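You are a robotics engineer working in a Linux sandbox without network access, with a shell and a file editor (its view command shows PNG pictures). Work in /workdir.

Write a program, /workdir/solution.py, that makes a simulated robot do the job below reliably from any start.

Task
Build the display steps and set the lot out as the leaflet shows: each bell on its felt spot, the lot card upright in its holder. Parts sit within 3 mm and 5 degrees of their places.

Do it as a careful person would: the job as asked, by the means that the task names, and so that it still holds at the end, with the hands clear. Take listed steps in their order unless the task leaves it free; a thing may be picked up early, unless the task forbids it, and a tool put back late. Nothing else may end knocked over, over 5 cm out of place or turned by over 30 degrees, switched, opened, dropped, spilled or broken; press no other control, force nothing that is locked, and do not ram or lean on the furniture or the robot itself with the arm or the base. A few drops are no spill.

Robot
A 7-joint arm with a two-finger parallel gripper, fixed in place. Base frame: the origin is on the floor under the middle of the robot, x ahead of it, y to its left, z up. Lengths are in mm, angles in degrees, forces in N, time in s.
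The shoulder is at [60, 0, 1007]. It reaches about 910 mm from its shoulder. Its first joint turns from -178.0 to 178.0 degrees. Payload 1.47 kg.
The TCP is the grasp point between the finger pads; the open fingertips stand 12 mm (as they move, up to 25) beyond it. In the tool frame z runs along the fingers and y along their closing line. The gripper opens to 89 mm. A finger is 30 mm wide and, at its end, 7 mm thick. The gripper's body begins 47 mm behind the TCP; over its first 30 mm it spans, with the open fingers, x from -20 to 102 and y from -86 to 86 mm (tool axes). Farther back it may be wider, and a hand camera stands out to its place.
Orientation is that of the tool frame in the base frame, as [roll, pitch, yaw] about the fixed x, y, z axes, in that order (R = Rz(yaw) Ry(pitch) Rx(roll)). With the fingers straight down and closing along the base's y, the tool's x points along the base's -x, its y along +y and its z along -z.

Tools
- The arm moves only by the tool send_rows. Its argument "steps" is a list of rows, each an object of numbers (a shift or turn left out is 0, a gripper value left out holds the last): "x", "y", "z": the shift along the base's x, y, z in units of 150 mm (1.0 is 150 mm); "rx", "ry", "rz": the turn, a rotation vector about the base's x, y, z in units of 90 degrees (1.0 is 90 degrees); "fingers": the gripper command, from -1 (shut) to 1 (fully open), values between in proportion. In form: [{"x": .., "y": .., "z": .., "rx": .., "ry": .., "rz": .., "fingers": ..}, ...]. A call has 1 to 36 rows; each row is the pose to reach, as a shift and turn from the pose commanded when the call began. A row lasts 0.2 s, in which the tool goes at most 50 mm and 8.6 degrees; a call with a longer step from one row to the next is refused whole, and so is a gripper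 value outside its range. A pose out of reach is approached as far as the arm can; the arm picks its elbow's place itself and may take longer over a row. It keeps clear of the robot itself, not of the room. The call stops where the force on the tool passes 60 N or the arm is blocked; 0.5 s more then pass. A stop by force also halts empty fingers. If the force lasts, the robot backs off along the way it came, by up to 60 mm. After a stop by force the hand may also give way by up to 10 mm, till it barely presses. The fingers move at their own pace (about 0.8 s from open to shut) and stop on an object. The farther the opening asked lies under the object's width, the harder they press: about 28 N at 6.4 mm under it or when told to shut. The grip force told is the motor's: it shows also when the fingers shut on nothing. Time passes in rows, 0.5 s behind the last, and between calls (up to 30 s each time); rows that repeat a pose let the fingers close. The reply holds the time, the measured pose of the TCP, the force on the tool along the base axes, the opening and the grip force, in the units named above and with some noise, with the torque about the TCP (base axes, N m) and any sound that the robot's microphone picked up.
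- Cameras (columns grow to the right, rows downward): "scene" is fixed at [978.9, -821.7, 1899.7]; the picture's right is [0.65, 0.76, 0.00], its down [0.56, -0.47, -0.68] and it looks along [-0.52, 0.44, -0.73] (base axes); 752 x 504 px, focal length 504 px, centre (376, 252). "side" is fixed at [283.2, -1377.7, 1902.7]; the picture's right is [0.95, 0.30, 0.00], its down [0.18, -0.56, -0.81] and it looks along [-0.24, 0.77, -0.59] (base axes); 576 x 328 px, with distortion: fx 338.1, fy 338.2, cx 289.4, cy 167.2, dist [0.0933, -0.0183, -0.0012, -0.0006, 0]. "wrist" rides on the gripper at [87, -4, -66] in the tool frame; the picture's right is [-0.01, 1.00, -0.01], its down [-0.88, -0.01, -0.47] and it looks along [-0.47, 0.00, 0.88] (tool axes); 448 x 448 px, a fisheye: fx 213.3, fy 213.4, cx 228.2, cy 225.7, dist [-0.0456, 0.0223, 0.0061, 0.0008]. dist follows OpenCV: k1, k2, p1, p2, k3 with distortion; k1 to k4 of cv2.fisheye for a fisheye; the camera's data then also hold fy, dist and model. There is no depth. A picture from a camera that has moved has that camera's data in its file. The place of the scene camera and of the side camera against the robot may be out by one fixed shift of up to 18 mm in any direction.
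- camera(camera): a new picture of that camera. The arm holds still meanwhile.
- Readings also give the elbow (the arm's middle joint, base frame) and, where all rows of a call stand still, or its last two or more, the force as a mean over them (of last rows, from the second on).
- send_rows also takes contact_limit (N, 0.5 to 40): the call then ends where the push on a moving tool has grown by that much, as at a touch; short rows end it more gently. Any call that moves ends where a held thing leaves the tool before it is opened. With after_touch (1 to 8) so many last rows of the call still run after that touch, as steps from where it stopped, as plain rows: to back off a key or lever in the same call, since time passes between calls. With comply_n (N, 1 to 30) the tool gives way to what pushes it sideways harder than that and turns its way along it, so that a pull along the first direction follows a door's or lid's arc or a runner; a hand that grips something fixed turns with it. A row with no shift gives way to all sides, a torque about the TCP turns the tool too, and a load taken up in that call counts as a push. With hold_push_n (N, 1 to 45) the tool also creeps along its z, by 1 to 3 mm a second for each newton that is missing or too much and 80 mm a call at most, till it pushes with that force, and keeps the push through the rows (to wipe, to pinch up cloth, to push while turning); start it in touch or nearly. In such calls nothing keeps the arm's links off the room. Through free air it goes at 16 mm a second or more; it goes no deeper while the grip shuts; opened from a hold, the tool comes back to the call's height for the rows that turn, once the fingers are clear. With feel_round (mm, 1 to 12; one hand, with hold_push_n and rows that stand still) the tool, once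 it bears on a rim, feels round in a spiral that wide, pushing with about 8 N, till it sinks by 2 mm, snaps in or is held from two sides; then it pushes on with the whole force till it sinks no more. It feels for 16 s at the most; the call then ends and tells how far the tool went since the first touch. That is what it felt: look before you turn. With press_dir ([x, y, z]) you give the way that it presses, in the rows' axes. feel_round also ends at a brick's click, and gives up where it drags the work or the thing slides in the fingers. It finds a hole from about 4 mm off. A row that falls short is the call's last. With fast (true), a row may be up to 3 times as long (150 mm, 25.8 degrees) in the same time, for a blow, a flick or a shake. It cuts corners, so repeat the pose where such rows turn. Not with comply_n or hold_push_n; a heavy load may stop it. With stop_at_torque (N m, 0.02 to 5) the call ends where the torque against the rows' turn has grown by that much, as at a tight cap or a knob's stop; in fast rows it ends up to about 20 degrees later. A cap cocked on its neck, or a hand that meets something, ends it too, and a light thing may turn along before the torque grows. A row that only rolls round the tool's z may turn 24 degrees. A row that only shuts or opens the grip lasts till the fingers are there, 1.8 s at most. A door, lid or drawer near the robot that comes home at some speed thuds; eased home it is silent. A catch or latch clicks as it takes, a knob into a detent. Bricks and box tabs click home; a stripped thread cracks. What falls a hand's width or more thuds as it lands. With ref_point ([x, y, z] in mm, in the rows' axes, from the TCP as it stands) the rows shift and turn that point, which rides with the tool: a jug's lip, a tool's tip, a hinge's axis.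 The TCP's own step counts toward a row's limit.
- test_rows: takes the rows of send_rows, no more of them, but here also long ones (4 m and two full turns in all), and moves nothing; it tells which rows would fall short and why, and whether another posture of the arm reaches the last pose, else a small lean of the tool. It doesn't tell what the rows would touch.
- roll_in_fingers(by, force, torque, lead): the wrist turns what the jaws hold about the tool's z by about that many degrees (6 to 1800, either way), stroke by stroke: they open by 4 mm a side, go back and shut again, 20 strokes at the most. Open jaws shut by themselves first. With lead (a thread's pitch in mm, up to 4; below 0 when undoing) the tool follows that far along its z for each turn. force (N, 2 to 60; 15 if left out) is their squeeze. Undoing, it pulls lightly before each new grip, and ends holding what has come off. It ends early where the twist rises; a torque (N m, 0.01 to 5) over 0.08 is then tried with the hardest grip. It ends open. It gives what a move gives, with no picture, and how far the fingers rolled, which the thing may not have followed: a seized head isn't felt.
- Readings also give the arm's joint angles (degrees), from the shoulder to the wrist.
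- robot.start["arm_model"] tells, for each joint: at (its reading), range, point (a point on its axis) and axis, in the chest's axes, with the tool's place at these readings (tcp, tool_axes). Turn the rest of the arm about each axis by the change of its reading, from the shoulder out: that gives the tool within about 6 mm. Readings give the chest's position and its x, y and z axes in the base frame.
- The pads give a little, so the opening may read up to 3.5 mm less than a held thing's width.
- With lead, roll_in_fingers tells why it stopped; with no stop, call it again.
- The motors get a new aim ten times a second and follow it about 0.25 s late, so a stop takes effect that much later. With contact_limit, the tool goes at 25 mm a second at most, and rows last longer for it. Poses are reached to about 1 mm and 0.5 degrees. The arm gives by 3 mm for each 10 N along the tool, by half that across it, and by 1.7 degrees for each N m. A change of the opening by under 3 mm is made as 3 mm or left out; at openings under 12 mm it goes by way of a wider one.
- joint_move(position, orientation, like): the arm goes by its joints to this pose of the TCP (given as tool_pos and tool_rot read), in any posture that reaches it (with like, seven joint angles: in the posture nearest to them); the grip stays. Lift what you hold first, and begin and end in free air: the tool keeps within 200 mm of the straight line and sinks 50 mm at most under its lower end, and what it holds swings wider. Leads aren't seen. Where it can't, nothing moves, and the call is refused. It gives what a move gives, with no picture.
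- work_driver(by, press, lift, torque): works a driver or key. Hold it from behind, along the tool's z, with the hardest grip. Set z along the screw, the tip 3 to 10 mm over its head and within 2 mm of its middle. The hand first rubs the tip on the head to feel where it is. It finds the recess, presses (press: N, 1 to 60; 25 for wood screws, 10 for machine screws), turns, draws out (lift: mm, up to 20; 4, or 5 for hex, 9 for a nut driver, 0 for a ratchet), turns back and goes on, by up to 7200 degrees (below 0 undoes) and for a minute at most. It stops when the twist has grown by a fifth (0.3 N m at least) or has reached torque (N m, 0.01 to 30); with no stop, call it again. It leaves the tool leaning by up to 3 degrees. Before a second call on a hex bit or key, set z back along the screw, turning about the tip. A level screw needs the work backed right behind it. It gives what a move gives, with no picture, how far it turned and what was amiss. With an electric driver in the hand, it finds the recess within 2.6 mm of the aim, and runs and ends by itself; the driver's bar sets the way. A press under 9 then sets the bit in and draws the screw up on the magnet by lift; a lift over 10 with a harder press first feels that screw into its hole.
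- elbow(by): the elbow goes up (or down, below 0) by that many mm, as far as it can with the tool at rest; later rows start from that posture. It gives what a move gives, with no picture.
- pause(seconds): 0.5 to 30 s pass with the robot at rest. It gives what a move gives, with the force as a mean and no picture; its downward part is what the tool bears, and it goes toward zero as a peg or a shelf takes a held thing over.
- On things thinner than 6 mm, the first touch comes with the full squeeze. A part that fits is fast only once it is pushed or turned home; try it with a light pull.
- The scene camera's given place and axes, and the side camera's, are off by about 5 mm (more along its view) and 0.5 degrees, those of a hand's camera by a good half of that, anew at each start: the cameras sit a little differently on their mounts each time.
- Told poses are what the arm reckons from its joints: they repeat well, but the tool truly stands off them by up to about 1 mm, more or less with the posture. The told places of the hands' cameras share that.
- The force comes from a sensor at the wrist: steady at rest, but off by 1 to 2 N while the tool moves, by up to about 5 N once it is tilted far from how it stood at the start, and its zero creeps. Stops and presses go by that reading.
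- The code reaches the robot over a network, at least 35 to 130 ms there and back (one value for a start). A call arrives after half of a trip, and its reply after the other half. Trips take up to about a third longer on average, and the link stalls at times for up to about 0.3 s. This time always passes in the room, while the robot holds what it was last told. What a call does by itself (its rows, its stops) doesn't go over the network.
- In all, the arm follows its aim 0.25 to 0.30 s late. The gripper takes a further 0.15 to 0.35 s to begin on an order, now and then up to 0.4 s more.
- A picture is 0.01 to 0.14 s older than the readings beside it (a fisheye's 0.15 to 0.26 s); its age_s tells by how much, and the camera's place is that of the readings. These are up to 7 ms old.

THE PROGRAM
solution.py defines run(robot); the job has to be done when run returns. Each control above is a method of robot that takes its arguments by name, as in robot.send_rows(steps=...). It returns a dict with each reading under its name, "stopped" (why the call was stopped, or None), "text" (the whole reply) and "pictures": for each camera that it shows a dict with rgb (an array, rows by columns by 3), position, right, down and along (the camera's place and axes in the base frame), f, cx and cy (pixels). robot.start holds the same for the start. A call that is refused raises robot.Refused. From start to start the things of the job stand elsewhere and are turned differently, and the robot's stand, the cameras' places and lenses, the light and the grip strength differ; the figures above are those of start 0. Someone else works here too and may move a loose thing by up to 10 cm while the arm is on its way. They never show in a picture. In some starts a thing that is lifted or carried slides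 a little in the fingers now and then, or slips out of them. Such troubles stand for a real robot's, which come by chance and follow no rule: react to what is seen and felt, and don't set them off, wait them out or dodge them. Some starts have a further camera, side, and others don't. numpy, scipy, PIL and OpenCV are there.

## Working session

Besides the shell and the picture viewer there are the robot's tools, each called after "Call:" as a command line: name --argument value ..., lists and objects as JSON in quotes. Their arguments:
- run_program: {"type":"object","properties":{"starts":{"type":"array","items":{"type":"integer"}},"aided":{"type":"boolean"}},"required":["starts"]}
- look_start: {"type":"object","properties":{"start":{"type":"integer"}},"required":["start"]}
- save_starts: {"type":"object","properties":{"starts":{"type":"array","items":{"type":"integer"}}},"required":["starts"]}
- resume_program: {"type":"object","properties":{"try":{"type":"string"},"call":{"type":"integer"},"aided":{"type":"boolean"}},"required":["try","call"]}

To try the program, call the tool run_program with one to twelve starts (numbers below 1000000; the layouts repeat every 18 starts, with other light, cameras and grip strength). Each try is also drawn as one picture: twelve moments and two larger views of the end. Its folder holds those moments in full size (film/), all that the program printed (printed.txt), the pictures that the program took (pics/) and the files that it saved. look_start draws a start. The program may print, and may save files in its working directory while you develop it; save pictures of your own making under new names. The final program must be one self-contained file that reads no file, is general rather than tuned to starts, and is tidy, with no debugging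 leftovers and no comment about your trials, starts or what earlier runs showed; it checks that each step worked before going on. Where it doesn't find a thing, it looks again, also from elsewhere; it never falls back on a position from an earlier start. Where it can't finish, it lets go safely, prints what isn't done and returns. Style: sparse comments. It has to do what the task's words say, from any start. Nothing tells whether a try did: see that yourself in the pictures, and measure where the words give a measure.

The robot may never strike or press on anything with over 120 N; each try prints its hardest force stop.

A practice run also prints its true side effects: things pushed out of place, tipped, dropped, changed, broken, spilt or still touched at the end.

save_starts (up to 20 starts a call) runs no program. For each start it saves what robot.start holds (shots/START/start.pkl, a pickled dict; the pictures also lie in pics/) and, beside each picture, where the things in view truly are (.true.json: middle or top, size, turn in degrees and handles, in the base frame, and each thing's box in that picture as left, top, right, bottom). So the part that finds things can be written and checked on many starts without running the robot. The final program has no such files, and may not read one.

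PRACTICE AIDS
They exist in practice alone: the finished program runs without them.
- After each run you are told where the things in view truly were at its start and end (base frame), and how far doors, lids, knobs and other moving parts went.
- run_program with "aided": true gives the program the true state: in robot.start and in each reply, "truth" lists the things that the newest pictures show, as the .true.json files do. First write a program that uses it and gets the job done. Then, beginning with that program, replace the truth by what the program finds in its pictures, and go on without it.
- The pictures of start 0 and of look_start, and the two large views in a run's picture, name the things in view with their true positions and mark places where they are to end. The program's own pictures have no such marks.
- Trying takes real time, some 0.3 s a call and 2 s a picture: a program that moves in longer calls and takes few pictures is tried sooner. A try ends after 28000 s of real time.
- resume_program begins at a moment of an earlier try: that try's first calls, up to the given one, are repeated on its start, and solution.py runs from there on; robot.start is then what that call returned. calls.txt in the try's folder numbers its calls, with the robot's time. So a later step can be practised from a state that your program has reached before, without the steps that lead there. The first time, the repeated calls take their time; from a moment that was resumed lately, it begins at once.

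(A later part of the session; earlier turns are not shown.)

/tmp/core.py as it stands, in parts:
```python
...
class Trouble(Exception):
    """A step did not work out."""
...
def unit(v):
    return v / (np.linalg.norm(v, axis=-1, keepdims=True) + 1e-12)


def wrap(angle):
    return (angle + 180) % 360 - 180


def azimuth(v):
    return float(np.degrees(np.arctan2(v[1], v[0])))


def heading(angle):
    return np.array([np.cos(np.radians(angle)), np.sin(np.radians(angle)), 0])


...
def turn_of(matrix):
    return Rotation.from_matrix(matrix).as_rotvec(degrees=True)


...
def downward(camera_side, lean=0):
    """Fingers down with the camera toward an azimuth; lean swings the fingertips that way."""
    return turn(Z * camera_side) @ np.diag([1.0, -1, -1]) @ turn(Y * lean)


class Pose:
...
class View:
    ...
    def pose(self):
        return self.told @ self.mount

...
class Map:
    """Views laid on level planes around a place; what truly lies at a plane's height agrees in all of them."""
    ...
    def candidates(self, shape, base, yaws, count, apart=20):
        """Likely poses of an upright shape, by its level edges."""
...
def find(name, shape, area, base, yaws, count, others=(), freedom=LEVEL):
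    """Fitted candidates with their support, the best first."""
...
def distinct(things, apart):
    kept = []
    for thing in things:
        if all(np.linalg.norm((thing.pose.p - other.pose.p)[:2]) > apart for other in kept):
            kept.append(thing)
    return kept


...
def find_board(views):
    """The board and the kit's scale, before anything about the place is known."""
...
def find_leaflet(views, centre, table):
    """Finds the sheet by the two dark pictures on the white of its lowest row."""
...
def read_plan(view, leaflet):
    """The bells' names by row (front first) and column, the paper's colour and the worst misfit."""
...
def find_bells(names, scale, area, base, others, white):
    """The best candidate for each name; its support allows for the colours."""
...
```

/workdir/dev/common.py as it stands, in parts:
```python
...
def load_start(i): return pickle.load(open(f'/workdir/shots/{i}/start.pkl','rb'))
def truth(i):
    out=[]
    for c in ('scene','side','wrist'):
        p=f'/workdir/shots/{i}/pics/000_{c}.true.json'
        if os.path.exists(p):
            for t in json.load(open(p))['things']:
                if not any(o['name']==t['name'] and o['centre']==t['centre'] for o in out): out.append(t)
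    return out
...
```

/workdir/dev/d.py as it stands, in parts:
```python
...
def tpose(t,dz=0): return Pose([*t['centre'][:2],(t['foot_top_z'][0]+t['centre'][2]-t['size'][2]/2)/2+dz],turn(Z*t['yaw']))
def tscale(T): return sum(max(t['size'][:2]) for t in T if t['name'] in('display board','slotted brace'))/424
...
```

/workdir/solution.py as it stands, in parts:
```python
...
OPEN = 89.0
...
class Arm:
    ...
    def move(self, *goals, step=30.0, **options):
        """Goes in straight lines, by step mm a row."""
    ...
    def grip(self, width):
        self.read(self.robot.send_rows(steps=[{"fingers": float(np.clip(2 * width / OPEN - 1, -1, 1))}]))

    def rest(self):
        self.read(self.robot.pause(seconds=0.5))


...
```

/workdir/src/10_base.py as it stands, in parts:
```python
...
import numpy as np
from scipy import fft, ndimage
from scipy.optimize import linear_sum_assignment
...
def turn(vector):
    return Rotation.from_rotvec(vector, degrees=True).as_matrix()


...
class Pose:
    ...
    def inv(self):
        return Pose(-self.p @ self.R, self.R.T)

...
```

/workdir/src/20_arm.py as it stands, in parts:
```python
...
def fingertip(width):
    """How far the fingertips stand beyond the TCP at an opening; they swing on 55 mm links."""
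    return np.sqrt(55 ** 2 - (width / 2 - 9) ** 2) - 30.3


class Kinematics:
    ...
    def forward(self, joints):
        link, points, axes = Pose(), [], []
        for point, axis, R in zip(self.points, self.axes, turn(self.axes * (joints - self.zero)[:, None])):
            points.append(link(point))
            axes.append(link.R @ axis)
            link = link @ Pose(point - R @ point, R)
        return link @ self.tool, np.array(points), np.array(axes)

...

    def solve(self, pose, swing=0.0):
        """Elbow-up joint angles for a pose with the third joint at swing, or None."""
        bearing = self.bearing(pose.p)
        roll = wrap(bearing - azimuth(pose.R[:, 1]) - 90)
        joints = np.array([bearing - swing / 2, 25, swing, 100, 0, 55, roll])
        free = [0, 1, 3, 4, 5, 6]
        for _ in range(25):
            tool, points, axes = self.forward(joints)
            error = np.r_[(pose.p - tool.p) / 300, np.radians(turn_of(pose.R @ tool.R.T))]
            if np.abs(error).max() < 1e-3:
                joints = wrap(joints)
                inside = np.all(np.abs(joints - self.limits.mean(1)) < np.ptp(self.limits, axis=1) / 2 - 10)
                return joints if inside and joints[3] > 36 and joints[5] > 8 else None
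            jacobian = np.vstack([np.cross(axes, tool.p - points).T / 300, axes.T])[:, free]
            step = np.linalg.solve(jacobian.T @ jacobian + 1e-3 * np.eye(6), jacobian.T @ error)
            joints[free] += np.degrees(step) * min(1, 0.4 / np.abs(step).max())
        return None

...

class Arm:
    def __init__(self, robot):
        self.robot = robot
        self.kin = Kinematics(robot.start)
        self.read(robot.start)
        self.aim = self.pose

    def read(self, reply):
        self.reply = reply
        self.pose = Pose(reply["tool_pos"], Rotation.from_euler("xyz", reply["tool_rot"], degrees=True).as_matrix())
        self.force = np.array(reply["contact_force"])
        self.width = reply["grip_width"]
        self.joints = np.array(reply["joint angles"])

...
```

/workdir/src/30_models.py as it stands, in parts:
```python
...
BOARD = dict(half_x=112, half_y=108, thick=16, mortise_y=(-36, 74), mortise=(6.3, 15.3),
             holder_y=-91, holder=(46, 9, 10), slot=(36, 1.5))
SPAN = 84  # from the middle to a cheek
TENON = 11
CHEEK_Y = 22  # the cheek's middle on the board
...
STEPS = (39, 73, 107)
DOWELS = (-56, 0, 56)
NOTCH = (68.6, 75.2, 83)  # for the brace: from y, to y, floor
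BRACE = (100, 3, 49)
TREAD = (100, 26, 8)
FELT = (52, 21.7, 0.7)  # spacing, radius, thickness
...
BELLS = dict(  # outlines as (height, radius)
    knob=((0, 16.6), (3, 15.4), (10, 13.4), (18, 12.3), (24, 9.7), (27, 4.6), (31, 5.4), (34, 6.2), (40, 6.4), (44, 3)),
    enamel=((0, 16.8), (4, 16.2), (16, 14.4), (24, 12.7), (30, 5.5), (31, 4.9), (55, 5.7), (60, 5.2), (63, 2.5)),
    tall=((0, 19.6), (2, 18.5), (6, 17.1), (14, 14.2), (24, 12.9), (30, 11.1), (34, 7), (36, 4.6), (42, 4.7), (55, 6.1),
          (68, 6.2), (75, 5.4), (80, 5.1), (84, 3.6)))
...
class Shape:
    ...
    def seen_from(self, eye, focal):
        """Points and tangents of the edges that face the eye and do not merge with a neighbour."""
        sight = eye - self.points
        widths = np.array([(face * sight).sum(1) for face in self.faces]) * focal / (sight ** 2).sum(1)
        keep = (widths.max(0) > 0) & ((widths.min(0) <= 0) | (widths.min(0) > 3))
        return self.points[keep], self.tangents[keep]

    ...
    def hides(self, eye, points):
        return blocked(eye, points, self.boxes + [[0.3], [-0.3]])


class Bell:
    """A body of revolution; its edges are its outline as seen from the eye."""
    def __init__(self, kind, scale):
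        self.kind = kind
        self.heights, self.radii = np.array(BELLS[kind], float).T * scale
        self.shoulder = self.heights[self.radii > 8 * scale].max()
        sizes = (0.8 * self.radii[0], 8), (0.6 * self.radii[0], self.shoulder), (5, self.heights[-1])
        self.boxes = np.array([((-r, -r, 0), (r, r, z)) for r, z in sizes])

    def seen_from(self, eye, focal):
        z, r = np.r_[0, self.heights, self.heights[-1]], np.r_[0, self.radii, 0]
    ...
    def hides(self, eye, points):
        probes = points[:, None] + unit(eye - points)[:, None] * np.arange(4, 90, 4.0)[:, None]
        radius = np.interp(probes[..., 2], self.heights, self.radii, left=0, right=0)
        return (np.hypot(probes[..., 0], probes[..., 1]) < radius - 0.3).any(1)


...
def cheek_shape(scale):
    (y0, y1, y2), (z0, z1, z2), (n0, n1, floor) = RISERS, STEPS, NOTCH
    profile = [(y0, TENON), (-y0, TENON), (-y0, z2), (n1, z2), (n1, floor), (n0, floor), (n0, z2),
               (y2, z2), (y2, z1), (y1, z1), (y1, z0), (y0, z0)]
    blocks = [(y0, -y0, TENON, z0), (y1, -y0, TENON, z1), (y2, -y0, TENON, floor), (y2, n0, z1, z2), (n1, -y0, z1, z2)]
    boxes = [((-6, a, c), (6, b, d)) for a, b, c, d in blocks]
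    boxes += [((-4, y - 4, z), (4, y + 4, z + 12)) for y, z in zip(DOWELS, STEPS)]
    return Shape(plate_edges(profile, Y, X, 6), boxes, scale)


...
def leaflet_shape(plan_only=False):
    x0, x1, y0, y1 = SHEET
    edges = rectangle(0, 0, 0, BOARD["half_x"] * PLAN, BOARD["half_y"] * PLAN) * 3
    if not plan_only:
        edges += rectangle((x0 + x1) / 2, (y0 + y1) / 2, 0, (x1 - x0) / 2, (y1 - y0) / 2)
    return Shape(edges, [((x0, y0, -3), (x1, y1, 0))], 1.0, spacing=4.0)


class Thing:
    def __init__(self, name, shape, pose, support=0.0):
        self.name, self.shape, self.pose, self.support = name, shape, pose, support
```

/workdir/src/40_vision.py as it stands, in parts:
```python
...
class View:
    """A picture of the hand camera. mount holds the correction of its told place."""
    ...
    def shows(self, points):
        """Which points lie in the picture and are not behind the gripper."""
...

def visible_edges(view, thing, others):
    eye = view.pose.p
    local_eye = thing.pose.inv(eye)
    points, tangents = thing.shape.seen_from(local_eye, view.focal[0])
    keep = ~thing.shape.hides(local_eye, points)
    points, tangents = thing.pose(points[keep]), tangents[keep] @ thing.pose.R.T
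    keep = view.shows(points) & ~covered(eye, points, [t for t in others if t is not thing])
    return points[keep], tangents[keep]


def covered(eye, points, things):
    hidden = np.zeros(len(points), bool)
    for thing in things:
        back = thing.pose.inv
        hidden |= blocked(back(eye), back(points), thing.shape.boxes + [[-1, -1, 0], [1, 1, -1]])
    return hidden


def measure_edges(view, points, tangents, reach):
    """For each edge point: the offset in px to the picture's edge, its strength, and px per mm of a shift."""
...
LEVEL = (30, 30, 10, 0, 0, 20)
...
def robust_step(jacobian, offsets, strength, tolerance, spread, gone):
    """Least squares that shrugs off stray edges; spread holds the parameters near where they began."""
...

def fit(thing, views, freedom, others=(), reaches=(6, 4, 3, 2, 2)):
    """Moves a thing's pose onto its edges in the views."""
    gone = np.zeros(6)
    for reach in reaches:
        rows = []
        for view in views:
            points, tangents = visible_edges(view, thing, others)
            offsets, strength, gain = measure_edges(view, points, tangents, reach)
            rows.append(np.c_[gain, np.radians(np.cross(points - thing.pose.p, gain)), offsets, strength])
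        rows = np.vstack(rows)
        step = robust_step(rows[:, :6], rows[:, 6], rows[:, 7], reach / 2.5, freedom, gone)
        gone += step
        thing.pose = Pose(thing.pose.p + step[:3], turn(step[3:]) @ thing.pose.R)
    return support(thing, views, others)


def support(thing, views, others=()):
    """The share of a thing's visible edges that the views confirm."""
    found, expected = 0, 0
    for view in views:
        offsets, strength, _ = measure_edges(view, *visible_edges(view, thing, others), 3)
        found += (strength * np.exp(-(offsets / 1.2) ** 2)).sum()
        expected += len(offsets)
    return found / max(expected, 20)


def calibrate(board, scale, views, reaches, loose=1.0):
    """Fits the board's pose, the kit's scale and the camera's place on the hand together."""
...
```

```bash
cd /workdir; python3 - <<'E'
p='/workdir/src/20_arm.py'
s=open(p).read()
a=s.index('    def solve('); b=s.index('class Arm:')
s=s[:a]+'''    def solve(self, pose, joints):
        """Joint angles for a pose near the given ones, or None."""
        ease = np.array([1, 1, 0.3, 1, 0.3, 1, 1])
        for _ in range(16):
            tool, points, axes = self.forward(joints)
            error = np.r_[(pose.p - tool.p) / 300, np.radians(turn_of(pose.R @ tool.R.T))]
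            if np.abs(error).max() < 1e-3:
                inside = np.all(np.abs(joints - self.limits.mean(1)) < np.ptp(self.limits, axis=1) / 2 - 10)
                return joints if inside and joints[3] > 36 else None
            jacobian = np.vstack([np.cross(axes, tool.p - points).T / 300, axes.T]) * ease
            step = ease * (jacobian.T @ np.linalg.solve(jacobian @ jacobian.T + 1e-4 * np.eye(6), error))
            joints = joints + np.degrees(step) * min(1, 0.4 / np.abs(step).max())
        return None

    def posture(self, *poses):
        """Elbow-up joint angles for the first pose that lead on through the others, or None."""
        bearing = self.bearing(poses[0].p)
        roll = wrap(bearing - azimuth(poses[0].R[:, 1]) - 90)
        for swing in (0, 40, -40):
            path = [np.array([bearing - swing / 2, 25, swing, 100, 0, 55, roll])]
            while len(path) <= len(poses) and path[-1] is not None:
                path.append(self.solve(poses[len(path) - 1], path[-1]))
            if path[-1] is not None:
                return path[1]
        return None

    def within_reach(self, pose):
        """The pose, shifted toward the middle of the arm's range as far as need be."""
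        middle = self.shoulder + heading(self.bearing(pose.p)) * 480
        way = unit((middle - pose.p) * [1, 1, 0])
        for shift in range(0, 400, 12):
            if self.posture(pose + way * shift) is not None:
                return pose + way * shift
        raise Trouble("a pose is out of reach")


'''+s[b:]
open(p,'w').write(s)
E
cd dev; cat > t14.py <<'E'
from d import *
t0=time.time()
for i in range(18):
    T=truth(i); k=Kinematics(load_start(i)); s=tscale(T)
    B=tpose([t for t in T if 'board' in t['name']][0],16*s)
    ch=sorted([tpose(t) for t in T if 'cheek' in t['name']],key=lambda p:np.linalg.norm(p.p-k.shoulder))
    o=[]
    for c in ch:
        ok=[]
        for nm,pt,w,sides in (('end',(0,56,94),54,(0,180)),('face',(0,38,92),12,(90,-90))):
          got=[]
          for lean in (0,10,15,20,25,30,35,40,45,50):
           for side in sides:
            R=downward(side,lean); g=Pose(np.array(pt)*s-R[:,2]*(fingertip(w)-12),R)
            t=c@g
            if k.posture(t+Z*100-heading(k.bearing(t.p))*25,t+Z*30,t) is None: continue
            pl=''.join('LR'[j] for j,x in enumerate((-84,84)) for u in [B@Pose(np.array([x,22,-11])*s)@g] if k.posture(u+Z*130,u) is not None)
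            got.append(f'{lean}{pl}')
           if any(x.endswith('LR') for x in got): break
          ok.append(nm+' '+','.join(got[:2]))
        o.append(' '.join(ok).ljust(34))
    print(i,*o,sep=' | ')
print(time.time()-t0)
E
python3 t14.py
```

```text
Traceback (most recent call last):
  File "/workdir/dev/t14.py", line 16, in <module>
    if k.posture(t+Z*100-heading(k.bearing(t.p))*25,t+Z*30,t) is None: continue
                 ~~~~~~~^~~~~~~~~~~~~~~~~~~~~~~~~~~
TypeError: unsupported operand type(s) for -: 'Pose' and 'float'
```

```bash
cd /workdir/dev; sed -i 's/t+Z\*100-heading(k.bearing(t.p))\*25/t+(Z*100-heading(k.bearing(t.p))*25)/' t14.py; python3 t14.py
```

```text
0 | end 15LR face 20LR                 | end 25LR face                     
1 | end 20LR face 20LR                 | end 30LR face 40LR                
2 | end 10LR face 10LR                 | end 20LR face 25LR                
3 | end 10LR face 10LR                 | end 15LR face 20LR                
4 | end 0LR,0LR face 0LR,0LR           | end 0LR,0LR face 0LR,0LR          
5 | end 0LR,0LR face 0,0LR             | end 10LR face 0,0LR               
6 | end 0LR,0LR face 0LR,0LR           | end 10LR face 0LR,0LR             
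7 | end 10,15 face 10LR                | end 15,20 face 15LR               
8 | end 25,30 face 10LR                | end 0LR,0L face 10LR              
9 | end 15LR face 15LR                 | end 30LR face 30LR                
10 | end 25LR face 25LR                 | end 35LR face 45LR                
11 | end 15LR face 20LR                 | end 30L,35L face 35LR             
12 | end 0LR,0LR face 0LR,0LR           | end 0LR,0LR face 0LR,0LR          
13 | end 25LR face 15LR                 | end 40LR face 25LR                
14 | end 10LR face 10L,15L              | end 20LR face 15L,20L             
15 | end 10LR face 10LR                 | end 20LR face 10LR                
16 | end 15LR face 10LR                 | end 25LR face 15LR                
17 | end 10LR face 0LR,0LR              | end 15LR face 15LR                
3.7762961387634277
```

```bash
cd /workdir; python3 - <<'E'
p='/workdir/src/30_models.py'
s=open(p).read()
a=s.index('class Thing:')
s=s[:a]+'''def shape_of(kind, scale):
    if kind in BELLS:
        return Bell(kind, scale)
    return dict(board=board_shape, cheek=cheek_shape, brace=brace_shape, tread=tread_shape, card=card_shape)[kind](scale)


class Thing:
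    """A thing in the room; its riders are the parts set on it."""

    def __init__(self, name, shape, pose, support=0.0):
        self.name, self.shape, self.pose, self.support = name, shape, pose, support
        self.kind = name.split()[-1]
        self.riders = []

    def move_to(self, pose):
        for rider in self.riders:
            rider.pose = pose @ self.pose.inv @ rider.pose
        self.pose = pose


'''
s=s.replace('''        self.boxes = np.array([((-r, -r, 0), (r, r, z)) for r, z in sizes])
''','''        self.boxes = np.array([((-r, -r, 0), (r, r, z)) for r, z in sizes])
        self.points = np.array([heading(a) * r + Z * z for z, r in zip(self.heights, self.radii) for a in range(0, 360, 30)])
''')
s=s.replace('''    profile = [(y0, TENON), (-y0, TENON), (-y0, z2), (n1, z2), (n1, floor), (n0, floor), (n0, z2),
               (y2, z2), (y2, z1), (y1, z1), (y1, z0), (y0, z0)]
''','''    tenons = [(y - CHEEK_Y + dy, z) for y in BOARD["mortise_y"] for dy, z in ((-15, TENON), (-15, 0), (15, 0), (15, TENON))]
    profile = [(y0, TENON), *tenons, (-y0, TENON), (-y0, z2), (n1, z2), (n1, floor), (n0, floor), (n0, z2),
               (y2, z2), (y2, z1), (y1, z1), (y1, z0), (y0, z0)]
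''')
open(p,'w').write(s)

p='/workdir/src/40_vision.py'
s=open(p).read()
a=s.index('def visible_edges'); b=s.index('def covered')
s=s[:a]+'''def visible_edges(view, thing, others):
    eye, edges = view.pose.p, []
    for part in [thing] + thing.riders:
        local_eye = part.pose.inv(eye)
        points, tangents = part.shape.seen_from(local_eye, view.focal[0])
        keep = ~part.shape.hides(local_eye, points)
        points, tangents = part.pose(points[keep]), tangents[keep] @ part.pose.R.T
        keep = view.shows(points) & ~covered(eye, points, [t for t in others if t is not part])
        edges.append(np.array([points[keep], tangents[keep]]))
    return np.concatenate(edges, 1)


'''+s[b:]
a=s.index('def fit('); b=s.index('def support(')
s=s[:a]+'''def fit(thing, views, freedom, others=(), reaches=(6, 4, 3, 2, 2), frame=None):
    """Moves a thing onto its edges in the views, as freely as allowed along and about the frame's axes."""
    frame, gone = frame or Pose(thing.pose.p), np.zeros(6)
    for reach in reaches:
        rows = []
        for view in views:
            points, tangents = visible_edges(view, thing, others)
            offsets, strength, gain = measure_edges(view, points, tangents, reach)
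            rows.append(np.c_[gain @ frame.R, np.radians(np.cross(points - frame.p, gain)) @ frame.R, offsets, strength])
        rows = np.vstack(rows)
        step = robust_step(rows[:, :6], rows[:, 6], rows[:, 7], reach / 2.5, freedom, gone)
        gone += step
        thing.move_to(frame @ Pose(step[:3], turn(step[3:])) @ frame.inv @ thing.pose)
    return support(thing, views, others)


'''+s[b:]
open(p,'w').write(s)
E
sed -i 's/^from scipy import fft, ndimage/from scipy import ndimage/' src/10_base.py
cat > src/60_grasps.py <<'E'
# ---------------------------------------------------------------- grasps

HOLDS = dict(  # (y and z of the fingertips, side of the camera, width between the pads)
    cheek=((38, 80, -90, 12), (38, 80, 90, 12), (56, 82, 0, 56), (56, 82, 180, 56)),
    brace=((0, 25, 0, 6),), tread=((0, -1, 0, 52),), card=((0, 36, 0, 2),),
    knob=((0, 29.5, 0, 12.5),), enamel=((0, 40, 0, 11),), tall=((0, 54, 0, 12),))
LEANS = (0, 10, -10, 15, -15, 20, -20, 25, -25, 30, 35, 40)
ENTRY = dict(cheek=TENON, brace=BRACE[2], tread=12, card=9)  # how deep a part goes in
SLACK = dict(tread=7, card=14)  # of the open fingers


def turns_of(kind):
    """The turns about the vertical that leave a part looking the same."""
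    return range(0, 360, 15) if kind in BELLS else (0,) if kind == "cheek" else (0, 180)


class Grasp:
    """The tool's pose in a part's frame."""

    def __init__(self, kind, hold, lean, scale):
        y, z, side, width = hold
        self.width = width * scale
        self.opening = self.width + SLACK.get(kind, 16)
        R = downward(side, lean)
        self.pose = Pose((0, y * scale, z * scale + 12) - R[:, 2] * (fingertip(self.width) - 12), R)


def clearance(tool, opening, things):
    """The least distance between the hand and the things."""
    half, tip = opening / 2, fingertip(opening)
    hand = np.array([((-15, half, -47), (15, half + reach, end)) for reach, end in ((8, tip), (19, tip - 20), (40, tip - 42))]
                    + [((-38, 0, -200), (40, 60, -47)), ((0, 0, -110), (115, 30, -47))])
    points = tool.inv(np.vstack([thing.pose(thing.shape.points) for thing in things]))
    points[:, 1] = np.abs(points[:, 1])
    points = points[:, None]
    return np.linalg.norm(points - np.clip(points, hand[:, 0], hand[:, 1]), axis=2).min()


def top_of(thing):
    return thing.pose(thing.shape.points)[:, 2].max()


E
cat > src/70_eyes.py <<'E'
# ---------------------------------------------------------------- looking

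class Scene:
    """What the hand camera has found out about the table."""

    def __init__(self, robot, arm):
        self.robot, self.arm, self.kin = robot, arm, arm.kin
        self.mount = Pose()
        self.camera = arm.pose.inv(robot.start["pictures"]["wrist"]["position"])
        self.things, self.last_seen = [], {}

    def look(self):
        self.arm.rest()
        picture = self.robot.camera(camera="wrist")["pictures"]["wrist"]
        return View(picture, self.arm.pose, self.arm.width, self.mount)

    def look_from(self, eye, side, lean):
        R = downward(side, lean)
        self.arm.swing(self.kin.within_reach(Pose(eye - R @ self.camera, R)))
        return self.look()

    def overview(self, bearings=(0, 30, 60)):
        return [self.look_from(self.kin.shoulder + heading(b) * 500 + Z * 190, b, 25) for b in bearings]

    def look_around(self, centre, height, phase=0):
        bearing = self.kin.bearing(centre)
        middle = np.r_[centre[:2], self.board.pose.p[2] + height] - heading(bearing) * 25
        return [self.look_from(middle + heading(bearing + phase + a) * 70, bearing, 22) for a in (-110, 0, 110)]

    def survey(self):
        for bearings in ((0, 30, 60), (50, 25, -10), (0, -30, -60), (60, 90, 120)):
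            views = self.overview(bearings)
            if self.measure_board(views):
                break
        else:
            raise Trouble("the board was not found")
        self.things = [self.board]
        self.read_leaflet(views)
        area = Map(views, self.board.pose.p, 600, 2.5)
        for kind in ("cheek", "tread"):
            self.spot(kind, area)

    def measure_board(self, views):
        """Finds the board, and calibrates the camera and the kit's scale on it."""
        self.mount.p, self.mount.R = np.zeros(3), np.eye(3)
        self.board, self.scale = find_board(views)
        if self.board.support < 0.5:
            return False
        centre = self.board.pose.p
        bearing = self.kin.bearing(centre)
        close = [self.look_from(centre + heading(bearing + side) * out + Z * height, bearing + side, lean)
                 for side, lean, out, height in ((-120, 0, 80, 200), (-80, 35, -30, 200), (0, -15, 110, 170),
                                                 (0, 20, 0, 200), (80, 35, -30, 200), (120, 0, 80, 200))]
        self.scale = calibrate(self.board, self.scale, views + close, (8, 6, 4, 3, 2, 2, 2))
        return min(support(self.board, [view]) for view in views + close) > 0.5

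    def read_leaflet(self, views):
        centre = self.board.pose.p
        for back, height in ((170, 230), (140, 200), (200, 260)):
            leaflet = find_leaflet(views, centre, centre[2] - BOARD["thick"] * self.scale)
            front = azimuth(leaflet.pose.R[:, 2])
            view = self.look_from(leaflet.pose.p + heading(front) * back + Z * height, front + 180, 35)
            views = views + [view]
            fit(leaflet, views, LEVEL, (), (4, 3, 2))
            plan = Thing("plan", leaflet_shape(plan_only=True), leaflet.pose)
            if fit(plan, [view], (2, 2, 2, 0, 0, 0), (), (3, 2, 2)) > 0.7:
                self.plan, self.white, misfit = read_plan(view, plan)
                if misfit < 0.4:
                    self.things.append(leaflet)
                    return
        raise Trouble("the leaflet could not be read")

    def loose(self, name=None):
        return [t for t in self.things if t.kind in HOLDS and t not in self.board.riders and name in (None, t.name)]

    def rest_height(self, kind):
        """Where the parts stand in their trays."""
        return self.board.pose.p[2] - (2 if kind == "tread" else 10) * self.scale

    def spot(self, kind, area):
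        """Adds the parts of a kind that are still missing, as far as they show in an area."""
        if kind in BELLS:
            names = [name for row in self.plan for name in row if all(t.name != name for t in self.things)]
            found = find_bells(names, self.scale, area, self.rest_height(kind), self.things, self.white)
            found = [t for t in found if t.support > 0.3]
        else:
            missing = dict(cheek=2, tread=3).get(kind, 1) - sum(t.kind == kind for t in self.things)
            yaws = np.arange(0, 360 / len(turns_of(kind)), dict(brace=1.5, tread=2).get(kind, 3))
            found = find(kind, shape_of(kind, self.scale), area, self.rest_height(kind), yaws,
                         25 if kind == "card" else 8, self.things, (30, 30, 1, 0, 0, 20))
            known = [t for t in self.things if t.kind == kind]
            found = distinct(known + [t for t in found if t.support > 0.55], 20)[len(known):][:missing]
        self.things += found
        for thing in found:
            self.last_seen[thing.name] = thing.pose.p

    def search(self, name):
        """Looks for a part where it or its tray was last seen, then all over the table."""
        kind = name.split()[-1]
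        self.arm.grip(OPEN)
        for attempt in range(3):
            centre = self.last_seen.get(name, self.last_seen.get("cheek" if kind in BELLS else "tread"))
            if centre is not None:
                self.spot(kind, Map(self.look_around(centre, 260, 60 * attempt), centre, 260, 1.5))
            if not self.loose(name):
                self.spot(kind, Map(self.overview((-5 * attempt, 30, 60 + 5 * attempt)), self.board.pose.p, 600, 2.5))
            if self.loose(name):
                return
        raise Trouble(f"the {name} was not found")

    def confirm(self, thing, views, freedom=(30, 30, 0.3, 0, 0, 20)):
        """Refits a thing near its known place. False if the newest view does not show it there."""
        before = thing.pose
        fit(thing, views, freedom, self.things, (8, 6, 4, 3, 2, 2))
        thing.support = support(thing, views[-1:], self.things)
        if thing.support > (0.25 if thing.name.startswith("nickel") else 0.45):
            self.last_seen[thing.name] = thing.pose.p
            return True
        thing.move_to(before)
        return False

    def follow_board(self, view):
        """Refits the board with all that is on it; finds it anew if it has been moved."""
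        if self.confirm(self.board, [view]):
            return True
        before, tried = self.board.pose, []
        area = Map([view], before.p, 280, 2)
        for pose in area.candidates(self.board.shape, before.p[2], before.yaw + np.arange(-60, 61, 2), 8):
            self.board.move_to(pose)
            if self.confirm(self.board, [view]):
                tried.append((self.board.support, self.board.pose))
        self.board.move_to(max(tried, key=lambda pair: pair[0])[1] if tried else before)
        return bool(tried)


E
cat > src/80_job.py <<'E'
# ---------------------------------------------------------------- the job

class Job:
    def __init__(self, robot):
        self.arm = Arm(robot)
        self.kin = self.arm.kin
        self.scene = Scene(robot, self.arm)
        self.part = self.grasp = self.held = None  # what the hand holds, how, and its pose in the tool frame

    def steps(self):
        """Each part with its pose on the board, in the leaflet's order."""
        rows = [(y + CHEEK_Y, z - TENON) for y, z in zip(DOWELS, STEPS)]
        steps = [("cheek", (x, CHEEK_Y, -TENON)) for x in (-SPAN, SPAN)]
        steps += [("brace", (0, CHEEK_Y + np.mean(NOTCH[:2]), rows[2][1] - BRACE[2]))]
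        steps += [("tread", (0, y, z)) for y, z in rows]
        for (y, z), names in list(zip(rows, self.scene.plan))[::-1]:
            steps += [(name, (k * FELT[0], y, z + TREAD[2] + FELT[2])) for k, name in zip((-1, 0, 1), names)]
        steps += [("card", (0, BOARD["holder_y"], 2))]
        return [(name, Pose(np.array(place) * self.scene.scale)) for name, place in steps]

    # -------- ways

    def lifted(self, tool, rise):
        return self.kin.within_reach(tool + Z * rise)

    def travel(self, goal, *then):
        """Goes to a pose over the top of everything on the table."""
        ceiling = max(top_of(t) for t in self.scene.things if t.kind != "leaflet" and t is not self.part)
        ceiling = max(ceiling, self.scene.board.pose.p[2] + 120)
        hang = 30 if self.part is None else self.arm.pose.p[2] - (self.arm.pose @ self.held).p[2]
        height = ceiling + hang + 35
        if self.arm.aim.p[2] < height - 5:
            self.arm.move(self.lifted(self.arm.aim, height - self.arm.aim.p[2]))
        self.arm.swing(self.lifted(goal, max(0, height - goal.p[2])), goal, *then)

    def best_turn(self, part, pose, grasp):
        """The part's pose, turned to where the hand has room and reach, or None."""
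        others = [t for t in self.scene.things if t is not part]
        options = []
        for angle in turns_of(part.kind):
            turned = pose @ Pose(R=turn(Z * angle))
            tool = turned @ grasp.pose
            room = clearance(tool, grasp.opening, others)
            twist = abs(wrap(azimuth(tool.R[:, 0]) - self.kin.bearing(tool.p)))
            if room > (0 if part.kind == "tread" else 2):
                options.append((min(room, 20) - twist / 40, turned, tool))
        for _, turned, tool in sorted(options, key=lambda option: -option[0]):
            above = tool + (Z * 100 - heading(self.kin.bearing(tool.p)) * 24)
            if self.kin.posture(above, tool + Z * 40, tool) is not None:
                return turned
        return None

    def choose_grasp(self, part, seat):
        for lean, hold in itertools.product(LEANS, HOLDS[part.kind]):
            grasp = Grasp(part.kind, hold, lean, self.scene.scale)
            turned = self.best_turn(part, part.pose, grasp)
            if turned and self.best_turn(part, self.scene.board.pose @ seat, grasp):
                part.pose = turned
                return grasp
        raise Trouble(f"there is no way to grip the {part.name}")

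    # -------- picking up

    def pick(self, name, seat):
        """True once a part of that name is in the hand and lifted."""
        scene, arm = self.scene, self.arm
        if not scene.loose(name):
            scene.search(name)
        part = min(scene.loose(name), key=lambda t: np.linalg.norm(t.pose.p - self.kin.shoulder))
        grasp = self.choose_grasp(part, seat)
        tool = part.pose @ grasp.pose
        self.travel(self.lifted(tool, 100), tool)
        arm.grip(grasp.opening)
        views = []
        for rise in (110, 50):
            arm.move(self.lifted(part.pose @ grasp.pose, rise))
            views.append(scene.look())
            if not scene.confirm(part, views):
                scene.things.remove(part)
                return False
        tool = part.pose @ grasp.pose
        arm.move(tool + Z * 42)
        if arm.move(tool, step=5, contact_limit=6):
            arm.grip(0)
            if abs(arm.width - grasp.width + 1) < 3.5:
                self.part, self.grasp, self.held = part, grasp, arm.pose.inv @ part.pose
                arm.move(tool + Z * 40, step=10)
                arm.move(self.lifted(tool, 100), step=20)
                return True
            arm.grip(grasp.opening)
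        arm.move(tool + Z * 40, self.lifted(tool, 100))
        scene.things.remove(part)
        return False

    # -------- setting down

    def sight(self):
        """Measures the held part and the board in one picture."""
        view = self.scene.look()
        self.part.pose = view.tool @ self.held
        self.part.support = fit(self.part, [view], (3, 0.5, 2, 0.2, 1, 0.3), self.scene.things, (8, 6, 4, 3, 2, 2), view.tool)
        self.held = view.tool.inv @ self.part.pose
        if not self.scene.follow_board(view):
            raise Trouble("the board is out of sight")

    def place(self, seat):
        scene, arm, part = self.scene, self.arm, self.part
        entry = ENTRY.get(part.kind, 0) * scene.scale
        seat = scene.board.pose.inv @ self.best_turn(part, scene.board.pose @ seat, self.grasp)

        def goal():
            return scene.board.pose @ seat @ self.held.inv

        self.travel(goal() + Z * (entry + 30), goal())
        self.sight()
        arm.move(goal() + Z * (arm.aim.p[2] - goal().p[2]), goal() + Z * (entry + 8), step=20)
        self.sight()
        for dx, dy in ((0, 0), (0.7, 0), (-0.7, 0), (0, 0.7), (0, -0.7)):
            aim = goal() + (scene.board.pose.R @ (dx, dy, 0))
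            arm.move(aim + Z * (entry + 4), step=5)
            arm.move(aim + Z * -3, step=2, contact_limit=6)
            log("insert", part.name, dx, dy, arm.pose.p - aim.p, arm.force)
            if arm.pose.p[2] - aim.p[2] < 2:
                break
        arm.grip(self.grasp.opening)
        self.part = None
        part.pose = scene.board.pose @ seat
        views = [scene.look()]
        arm.move(arm.aim + Z * 60, step=20)
        views.append(scene.look())
        scene.confirm(scene.board, views)
        seen = scene.confirm(part, views, (5, 5, 2, 1, 1, 5))
        error = (scene.board.pose @ seat).inv @ part.pose
        log("placed", part.name, seen, part.support, error.p, turn_of(error.R))
        part.pose = scene.board.pose @ seat
        scene.board.riders.append(part)

    def run(self):
        self.scene.survey()
        self.scene.search(self.scene.plan[2][0])
        for name, seat in self.steps():
            for _ in range(4):
                if self.pick(name, seat):
                    break
            else:
                raise Trouble(f"the {name} could not be picked up")
            self.place(seat)


E
cat > src/90_run.py <<'E'
def run(robot):
    job = Job(robot)
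    try:
        job.run()
    except (Trouble, robot.Refused) as trouble:
        print("Not done:", trouble)
E
cat > dev/debug.py <<'E'


# ---- dev only
import pickle, sys, time, traceback
np.set_printoptions(precision=2, suppress=True, linewidth=200)
_LOG = []; _STATE = {}
def log(*a):
    t = _STATE['arm'].reply.get('time_s', 0) if 'arm' in _STATE else 0
    with open('log.txt', 'a') as f:
        print('%6.1f c%d' % (t, _STATE.get('calls', 0)), *[('%.2f' % x if isinstance(x, float) else x) for x in a], file=f)
_look = Scene.look
def look(self):
    v = _look(self); n = _STATE['n'] = _STATE.get('n', -1) + 1; v.n = n; job = _STATE.get('job')
    pickle.dump(dict(pic=_STATE['pic'], tool=(v.tool.p, v.tool.R), width=v.width, mount=(self.mount.p, self.mount.R), scale=getattr(self, 'scale', 1),
        things=[(t.name, t.pose.p, t.pose.R, t in self.board.riders) for t in self.things], truth=_STATE.get('truth'), white=getattr(self, 'white', None),
        held=job and job.part and (self.things.index(job.part), job.held.p, job.held.R), call=_STATE.get('calls')), open('v%03d.pkl' % n, 'wb'))
    return v
Scene.look = look
_confirm = Scene.confirm
def confirm(self, thing, views, *a, **k):
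    b = thing.pose; r = _confirm(self, thing, views, *a, **k)
    log('  confirm v%d' % views[-1].n, thing.name, r, thing.support, thing.pose.p - b.p, wrap(thing.pose.yaw - b.yaw)); return r
Scene.confirm = confirm
_spot = Scene.spot
def spot(self, kind, area, *a, **k):
    n = len(self.things); r = _spot(self, kind, area, *a, **k)
    log('spot v%d' % area.views[-1].n, kind, *['%s %.2f %s' % (t.name, t.support, t.pose.p.round()) for t in self.things[n:]]); return r
Scene.spot = spot
_sight = Job.sight
def sight(self, *a, **k):
    b = self.held; p = self.part
    try: return _sight(self, *a, **k)
    finally: log('  held', p.name, p.support, self.held.p - b.p, turn_of(self.held.R @ b.R.T), 'w', self.arm.width)
Job.sight = sight
_pick = Job.pick
def pick(self, name, *a, **k):
    r = _pick(self, name, *a, **k)
    log('pick', name, r, 'w', self.arm.width, *(('lean', self.grasp.pose.tilt - 180, 'side', azimuth(self.grasp.pose.R[:, 0]), 'q', self.arm.joints.round()) if r else ())); return r
Job.pick = pick
_init = Job.__init__
def init(self, robot):
    _init(self, robot); _STATE['job'] = self; _STATE['arm'] = self.arm
Job.__init__ = init
class _Spy:
    def __init__(self, robot): self._r = robot
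    def __getattr__(self, n):
        f = getattr(self._r, n)
        if n in ('start', 'Refused'): return f
        def g(**k):
            _STATE['calls'] = _STATE.get('calls', 0) + 1
            r = f(**k)
            if n == 'camera': _STATE['pic'] = r['pictures'].get('wrist'); _STATE['truth'] = r.get('truth')
            with open('replies.txt', 'a') as o: print(_STATE['calls'], n, {a: b for a, b in k.items() if a not in ('steps', 'like', 'position', 'orientation')}, ' | '.join(l for l in r['text'].splitlines() if not l.startswith(('chest', 'elbow'))), file=o)
            if r['stopped'] and 'contact_limit' not in k: log('STOPPED', r['stopped'])
            for l in r['text'].splitlines():
                if 'sound' in l or 'heard' in l or 'out of reach' in l: log('TEXT', l[:150])
            return r
        return g
_run = run
def run(robot):
    t0 = time.process_time(); _STATE.clear()
    try: _run(_Spy(robot))
    except Exception: log(traceback.format_exc()); print(traceback.format_exc()[-400:])
    log('cpu', time.process_time() - t0)
E
cat > build.sh <<'E'
#!/bin/sh
cd /workdir
cat src/[1-9]*.py > solution.py
[ "$1" = final ] || cat dev/debug.py $1 >> solution.py
python3 -m py_compile solution.py
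E
chmod +x build.sh; ./build.sh
```

```text
(no output)
```

Call:
run_program --starts '[4]' --aided true

```text
start 4: the program ran to its end; ended at 737 s after 548 calls; force stops 0; side effects: none; picture: runs/008_start4/film.png
truly, at the start (base frame, mm): display board middle [486.0, 148.0, 751.0], turned 59.0 degrees; stepped cheek middle [684.0, -59.0, 801.0], turned -135.0 degrees; stepped cheek middle [716.0, -27.0, 801.0], turned -135.0 degrees; slotted brace middle [417.0, 472.0, 768.0], turned 122.0 degrees; display tread middle [250.0, 373.0, 756.0], turned 122.0 degrees; display tread middle [310.0, 410.0, 756.0], turned 122.0 degrees; display tread middle [373.0, 457.0, 756.0], turned 119.0 degrees; brass knob bell middle [517.0, -121.0, 765.0], turned 22.0 degrees; nickel knob bell middle [586.0, -109.0, 765.0], turned 70.0 degrees; copper knob bell middle [621.0, -230.0, 765.0], turned -62.0 degrees; blue enamel bell middle [663.0, -162.0, 775.0], turned 172.0 degrees; red enamel bell middle [569.0, -34.0, 775.0], turned 156.0 degrees; green enamel bell middle [559.0, -144.0, 775.0], turned 43.0 degrees; tall nickel bell middle [728.0, -164.0, 785.0], turned 131.0 degrees; tall copper bell middle [669.0, -111.0, 785.0], turned -166.0 degrees; tall brass bell middle [601.0, -175.0, 785.0], turned -60.0 degrees
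truly, at the end (base frame, mm): display board middle [486.0, 148.0, 751.0], turned 59.0 degrees; stepped cheek middle [428.0, 90.0, 799.0], turned 59.0 degrees; stepped cheek middle [510.0, 228.0, 799.0], turned 59.0 degrees; slotted brace middle [410.0, 194.0, 821.0], turned 59.0 degrees; display tread middle [514.0, 131.0, 785.0], turned 59.0 degrees; display tread middle [469.0, 159.0, 817.0], turned 59.0 degrees; display tread middle [423.0, 186.0, 850.0], turned 59.0 degrees; brass knob bell middle [487.0, 89.0, 810.0], turned 6.0 degrees; nickel knob bell middle [513.0, 131.0, 810.0], turned 51.0 degrees; copper knob bell middle [539.0, 174.0, 810.0], turned -78.0 degrees; blue enamel bell middle [444.0, 116.0, 852.0], turned 156.0 degrees; red enamel bell middle [467.0, 160.0, 852.0], turned 125.0 degrees; green enamel bell middle [495.0, 201.0, 852.0], turned -48.0 degrees; tall nickel bell middle [283.0, 189.0, 750.0], turned -37.0 degrees; tall copper bell middle [422.0, 185.0, 894.0], turned -122.0 degrees; tall brass bell middle [448.0, 229.0, 894.0], turned -16.0 degrees
```

```bash
cd /workdir/runs/008_start4; grep -v "confirm" log.txt | cut -c1-170; cat printed.txt | tail -5
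```

```text
  50.2 c30 spot v2 cheek cheek 0.73 [716. -27. 746.] cheek 0.67 [684. -59. 746.]
  50.2 c30 spot v2 tread tread 0.77 [250. 373. 753.] tread 0.76 [373. 457. 752.] tread 0.74 [310. 411. 752.]
  71.5 c40 spot v12 tall brass knob 0.78 [ 517. -121.  744.] nickel knob 0.49 [ 586. -110.  744.] copper knob 0.52 [ 621. -230.  744.] blue enamel 0.69 [ 663. -162.  744.
  96.7 c54 pick cheek True w 11.70 lean -0.00 side -90.00 q [  -9.   40.    3.   64.   -2.   77. -142.]
 103.9 c58   held cheek 0.81 [-2.74 -0.08  2.11] [-0.02 -1.25  0.08] w 11.70
 107.7 c61   held cheek 0.86 [-0.35 -0.08  0.11] [ 0.01 -0.26  0.08] w 11.70
 111.7 c63 insert cheek 0 0 [-0.3   0.61  0.32] [ 0.2  0.2 -0.8]
 116.8 c69 placed cheek True 0.86 [-0.28 -0.31  0.34] [-0.11  0.12 -0.02]
 136.4 c83 pick cheek True w 11.70 lean -0.00 side -90.00 q [  -5.   51.    2.   46.   -1.   84. -139.]
 143.8 c87   held cheek 0.76 [-2.46  0.11  2.64] [-0.03 -1.1  -0.09] w 11.70
 147.7 c90   held cheek 0.87 [-0.46 -0.14  0.03] [ 0.03 -0.2  -0.06] w 11.70
 151.7 c92 insert cheek 0 0 [-0.24  0.98 -0.67] [ 0.5  0.4 -0.1]
 156.9 c98 placed cheek True 0.88 [ 0.37 -0.44 -0.27] [-0.3   0.05  0.01]
 169.1 c108 spot v27 brace brace 0.82 [417. 473. 744.]
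 189.8 c122 pick brace True w 5.70 lean -0.00 side 0.00 q [ 51.  27.   2.  93.  -1.  60. -69.]
 195.6 c126   held brace 0.85 [ 0.23 -0.92  3.57] [ 0.45 -1.16 -0.13] w 5.70
 198.4 c129   held brace 0.89 [ 0.1  -0.41  1.27] [ 0.22 -0.43 -0.05] w 5.70
 204.5 c131 insert brace 0 0 [ 0.46  1.05 14.63] [-0.2 -0.1  0.1]
 211.3 c133 insert brace 0.70 0 [ 0.   -0.15 18.53] [0.  0.  0.5]
 218.7 c135 insert brace -0.70 0 [-0.08 -0.15 19.23] [0.1 0.  2.1]
 226.9 c137 insert brace 0 0.70 [-0.44 -0.51 -3.37] [0.1 0.  0. ]
 232.0 c143 placed brace True 0.87 [-0.47 -0.14 -0.69] [0.37 0.32 0.06]
 249.7 c157 pick tread True w 49.50 lean -0.00 side 0.00 q [ 58.  -2.   5. 136.   0.  46. -60.]
 253.8 c161   held tread 0.81 [-0.42  0.3   3.57] [ 0.03 -0.17 -0.1 ] w 49.50
 257.4 c164   held tread 0.84 [0.29 0.41 0.46] [-0.01  0.05 -0.01] w 49.50
 261.4 c166 insert tread 0 0 [0.6  0.02 0.79] [0.  0.  0.2]
 266.6 c172 placed tread True 0.82 [-0.62 -0.24  0.89] [-0.26  0.21 -0.  ]
 285.8 c186 pick tread True w 49.50 lean -0.00 side 0.00 q [ 47.  10.  12. 121.  -3.  49. -62.]
 290.3 c190   held tread 0.88 [ 0.6  -0.5  -0.19] [ 0.05 -0.23  0.13] w 49.50
 294.3 c193   held tread 0.84 [-0.52 -0.06  0.26] [ 0.01  0.03 -0.08] w 49.50
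 298.4 c195 insert tread 0 0 [0.46 0.36 0.93] [ 0.2 -0.5 -0.2]
 303.7 c201 placed tread True 0.87 [-0.19  0.11  1.08] [-0.08  0.15 -0.06]
 321.3 c215 pick tread True w 49.50 lean -0.00 side 0.00 q [ 55.  23.   0. 103.  -0.  55. -63.]
 325.2 c219   held tread 0.87 [-0.19  2.4  -0.49] [-0.11 -0.2   0.14] w 49.50
 328.3 c222   held tread 0.85 [-0.35  0.13  0.  ] [ 0.04 -0.1  -0.03] w 49.50
 332.4 c224 insert tread 0 0 [0.69 0.26 1.08] [-0.1 -0.5  0.1]
 337.4 c230 placed tread True 0.83 [ 0.01 -0.48  0.33] [-0.13  0.23  0.05]
 356.1 c244 pick nickel tall True w 12.90 lean -0.00 side 0.00 q [-13.  51.  -2.  49.   1.  80.   1.]
 362.1 c248   held nickel tall 0.74 [ 0.74  0.37 -2.04] [-0.05 -0.4   0.  ] w 12.90
 365.9 c251   held nickel tall 0.61 [-0.14 -0.32 -0.11] [ 0.05 -0.39 -0.  ] w 12.90
 368.7 c253 insert nickel tall 0 0 [0.81 0.45 2.78] [ 0.4 -0.2 -0.3]
 371.0 c255 insert nickel tall 0.70 0 [ 0.05 -0.05  2.48] [ 0.2 -0.2 -0.4]
 373.4 c257 insert nickel tall -0.70 0 [-0.33 -0.65  2.58] [ 0.2  0.1 -0.5]
 375.7 c259 insert nickel tall 0 0.70 [0.41 0.59 2.58] [ 0.  -0.6  0.2]
 378.2 c261 insert nickel tall 0 -0.70 [-0.29 -0.19  2.58] [ 0.4  0.  -0.7]
 383.3 c267 placed nickel tall True 0.58 [2.49 1.1  2.84] [ 1.65 -1.75 -0.02]
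 402.6 c281 pick copper tall True w 12.90 lean -0.00 side 0.00 q [-10.  32.  -1.  81.   0.  67.   4.]
 407.4 c285   held copper tall 0.76 [ 0.73 -0.06 -1.02] [-0.    0.19  0.  ] w 12.90
 411.1 c288   held copper tall 0.70 [ 0.48  0.1  -0.52] [-0.08 -0.18  0.  ] w 12.90
 414.1 c290 insert copper tall 0 0 [0.79 0.43 1.91] [-0.2 -0.1 -0.2]
 419.2 c296 placed copper tall True 0.76 [-1.1  -0.27  0.94] [0.06 0.03 0.02]
 436.4 c310 pick brass tall True w 13.20 lean -0.00 side 0.00 q [-18.  21.  -0.  97.   0.  62.  -3.]
 441.1 c314   held brass tall 0.76 [ 0.4  -0.13 -1.18] [ 0.   -0.06 -0.  ] w 13.20
 444.8 c317   held brass tall 0.70 [ 0.33  0.35 -0.46] [-0.04  0.02  0.  ] w 13.20
 447.8 c319 insert brass tall 0 0 [0.1  0.06 1.49] [ 0.   0.4 -0.1]
 452.9 c325 placed brass tall True 0.78 [-0.1   0.33  1.11] [ 0.02 -0.06 -0.02]
 472.1 c339 pick blue enamel True w 11.10 lean -0.00 side 0.00 q [-15.  33.  -0.  81.   0.  66.  -0.]
 477.1 c343   held blue enamel 0.66 [-0.71  0.42 -1.11] [-0.07 -0.08 -0.  ] w 11.10
 481.2 c346   held blue enamel 0.84 [-0.07 -0.13  0.07] [ 0.01 -0.3   0.  ] w 11.10
 484.4 c348 insert blue enamel 0 0 [ 0.4  -0.62  0.84] [ 0.5 -0.1 -0.2]
 489.5 c354 placed blue enamel True 0.72 [ 0.81 -0.01  0.58] [-0.22 -0.28 -0.01]
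 507.3 c368 pick red enamel True w 11.10 lean -0.00 side 0.00 q [ -4.  11.   0. 113.  -0.  56.  -4.]
 512.1 c372   held red enamel 0.73 [ 1.24  0.32 -1.7 ] [-0.07  0.27  0.  ] w 11.10
 516.3 c375   held red enamel 0.71 [ 1.   -0.15 -0.56] [-0.    0.27 -0.  ] w 11.10
 519.3 c377 insert red enamel 0 0 [ 0.66 -0.19  2.3 ] [ 0.  -0.4  0.3]
 521.8 c379 insert red enamel 0.70 0 [ 0.1  -0.09  2.2 ] [ 0.   0.  -0.3]
 524.2 c381 insert red enamel -0.70 0 [-0.28  0.01  2.1 ] [-0.2 -0.5  0.1]
 526.7 c383 insert red enamel 0 0.70 [0.46 0.05 2.4 ] [ 0.5 -0.8  0. ]
 529.2 c385 insert red enamel 0 -0.70 [-0.74  0.37  2.1 ] [ 0.2 -0.2  0. ]
 534.3 c391 placed red enamel True 0.75 [-1.39  0.23  0.92] [-0.29 -0.4  -0.05]
 553.7 c405 pick green enamel True w 11.10 lean -0.00 side 0.00 q [-16.  13.  -0. 111.   0.  56. -76.]
 559.9 c409   held green enamel 0.77 [ 2.01  0.21 -1.83] [-0.02  0.61  0.  ] w 11.10
 564.0 c412   held green enamel 0.74 [-2.67 -0.74  0.96] [ 0.1  -0.81 -0.  ] w 11.10
 566.9 c414 insert green enamel 0 0 [0.6  0.29 0.09] [-0.2 -0.3  4.1]
 572.6 c420 placed green enamel True 0.69 [3.33 0.25 1.47] [-0.09 -0.56 -0.01]
 590.8 c434 pick brass knob True w 13.20 lean -0.00 side 0.00 q [-14.   5.  -1. 123.   0.  52.   0.]
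 595.3 c438   held brass knob 0.78 [ 0.94  0.43 -1.08] [-0.05  0.21  0.  ] w 13.20
 599.8 c441   held brass knob 0.89 [ 0.48 -0.09 -0.51] [ 0.01  0.06 -0.  ] w 13.20
 602.8 c443 insert brass knob 0 0 [0.78 0.05 1.52] [-0.3 -0.6 -0.2]
 608.0 c449 placed brass knob True 0.76 [-0.07 -0.73  1.54] [0.12 0.09 0.03]
 628.2 c463 pick nickel knob True w 13.20 lean -0.00 side 0.00 q [-11.  17.  -1. 107.   0.  56.   3.]
 632.9 c467   held nickel knob 0.72 [ 0.57  0.45 -1.37] [-0.02  0.34  0.  ] w 13.20
 637.3 c470   held nickel knob 0.70 [ 0.12 -0.47 -0.64] [ 0.1   0.15 -0.  ] w 13.20
 640.5 c472 insert nickel knob 0 0 [ 0.52 -0.55  1.52] [0.1 0.  0. ]
 645.6 c478 placed nickel knob True 0.62 [ 0.53 -0.81  1.38] [-0.02  0.35  0.07]
 665.8 c492 pick copper knob True w 13.20 lean -0.00 side 0.00 q [-22.  30.  -1.  88.   1.  62.  -8.]
 671.0 c496   held copper knob 0.81 [ 0.81 -0.06 -1.67] [ 0.03  0.35 -0.  ] w 13.20
 675.4 c499   held copper knob 0.86 [ 0.6   0.21 -0.34] [-0.02  0.06  0.  ] w 13.20
 678.8 c501 insert copper knob 0 0 [0.35 0.08 0.74] [ 0.4  0.  -0.4]
 684.2 c507 placed copper knob True 0.74 [-0.14  0.09  0.6 ] [-0.14  0.25  0.08]
 693.1 c515 TEXT heard: thud
 695.7 c517 spot v108 card card 0.81 [399. 318. 744.]
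 715.1 c531 pick card True w 2.10 lean -15.00 side 0.00 q [ 41.  -5.   3. 139.  -6.  32.  19.]
 720.2 c535   held card 0.92 [ 1.4  -0.52 -0.54] [ 0.07  0.35 -0.09] w 2.10
 724.8 c538   held card 0.94 [-0.11  0.39 -0.09] [0.01 0.11 0.05] w 2.10
 728.5 c540 insert card 0 0 [-0.15 -0.52  7.38] [ 0.1 -0.6  0.1]
 732.1 c542 insert card 0.70 0 [ 0.39  0.18 -1.62] [-0.2 -0.1  0.1]
 737.2 c548 placed card True 0.61 [-13.22  -3.11   0.96] [-1.07 -0.27  1.15]
 737.2 c548 cpu 53.34
```

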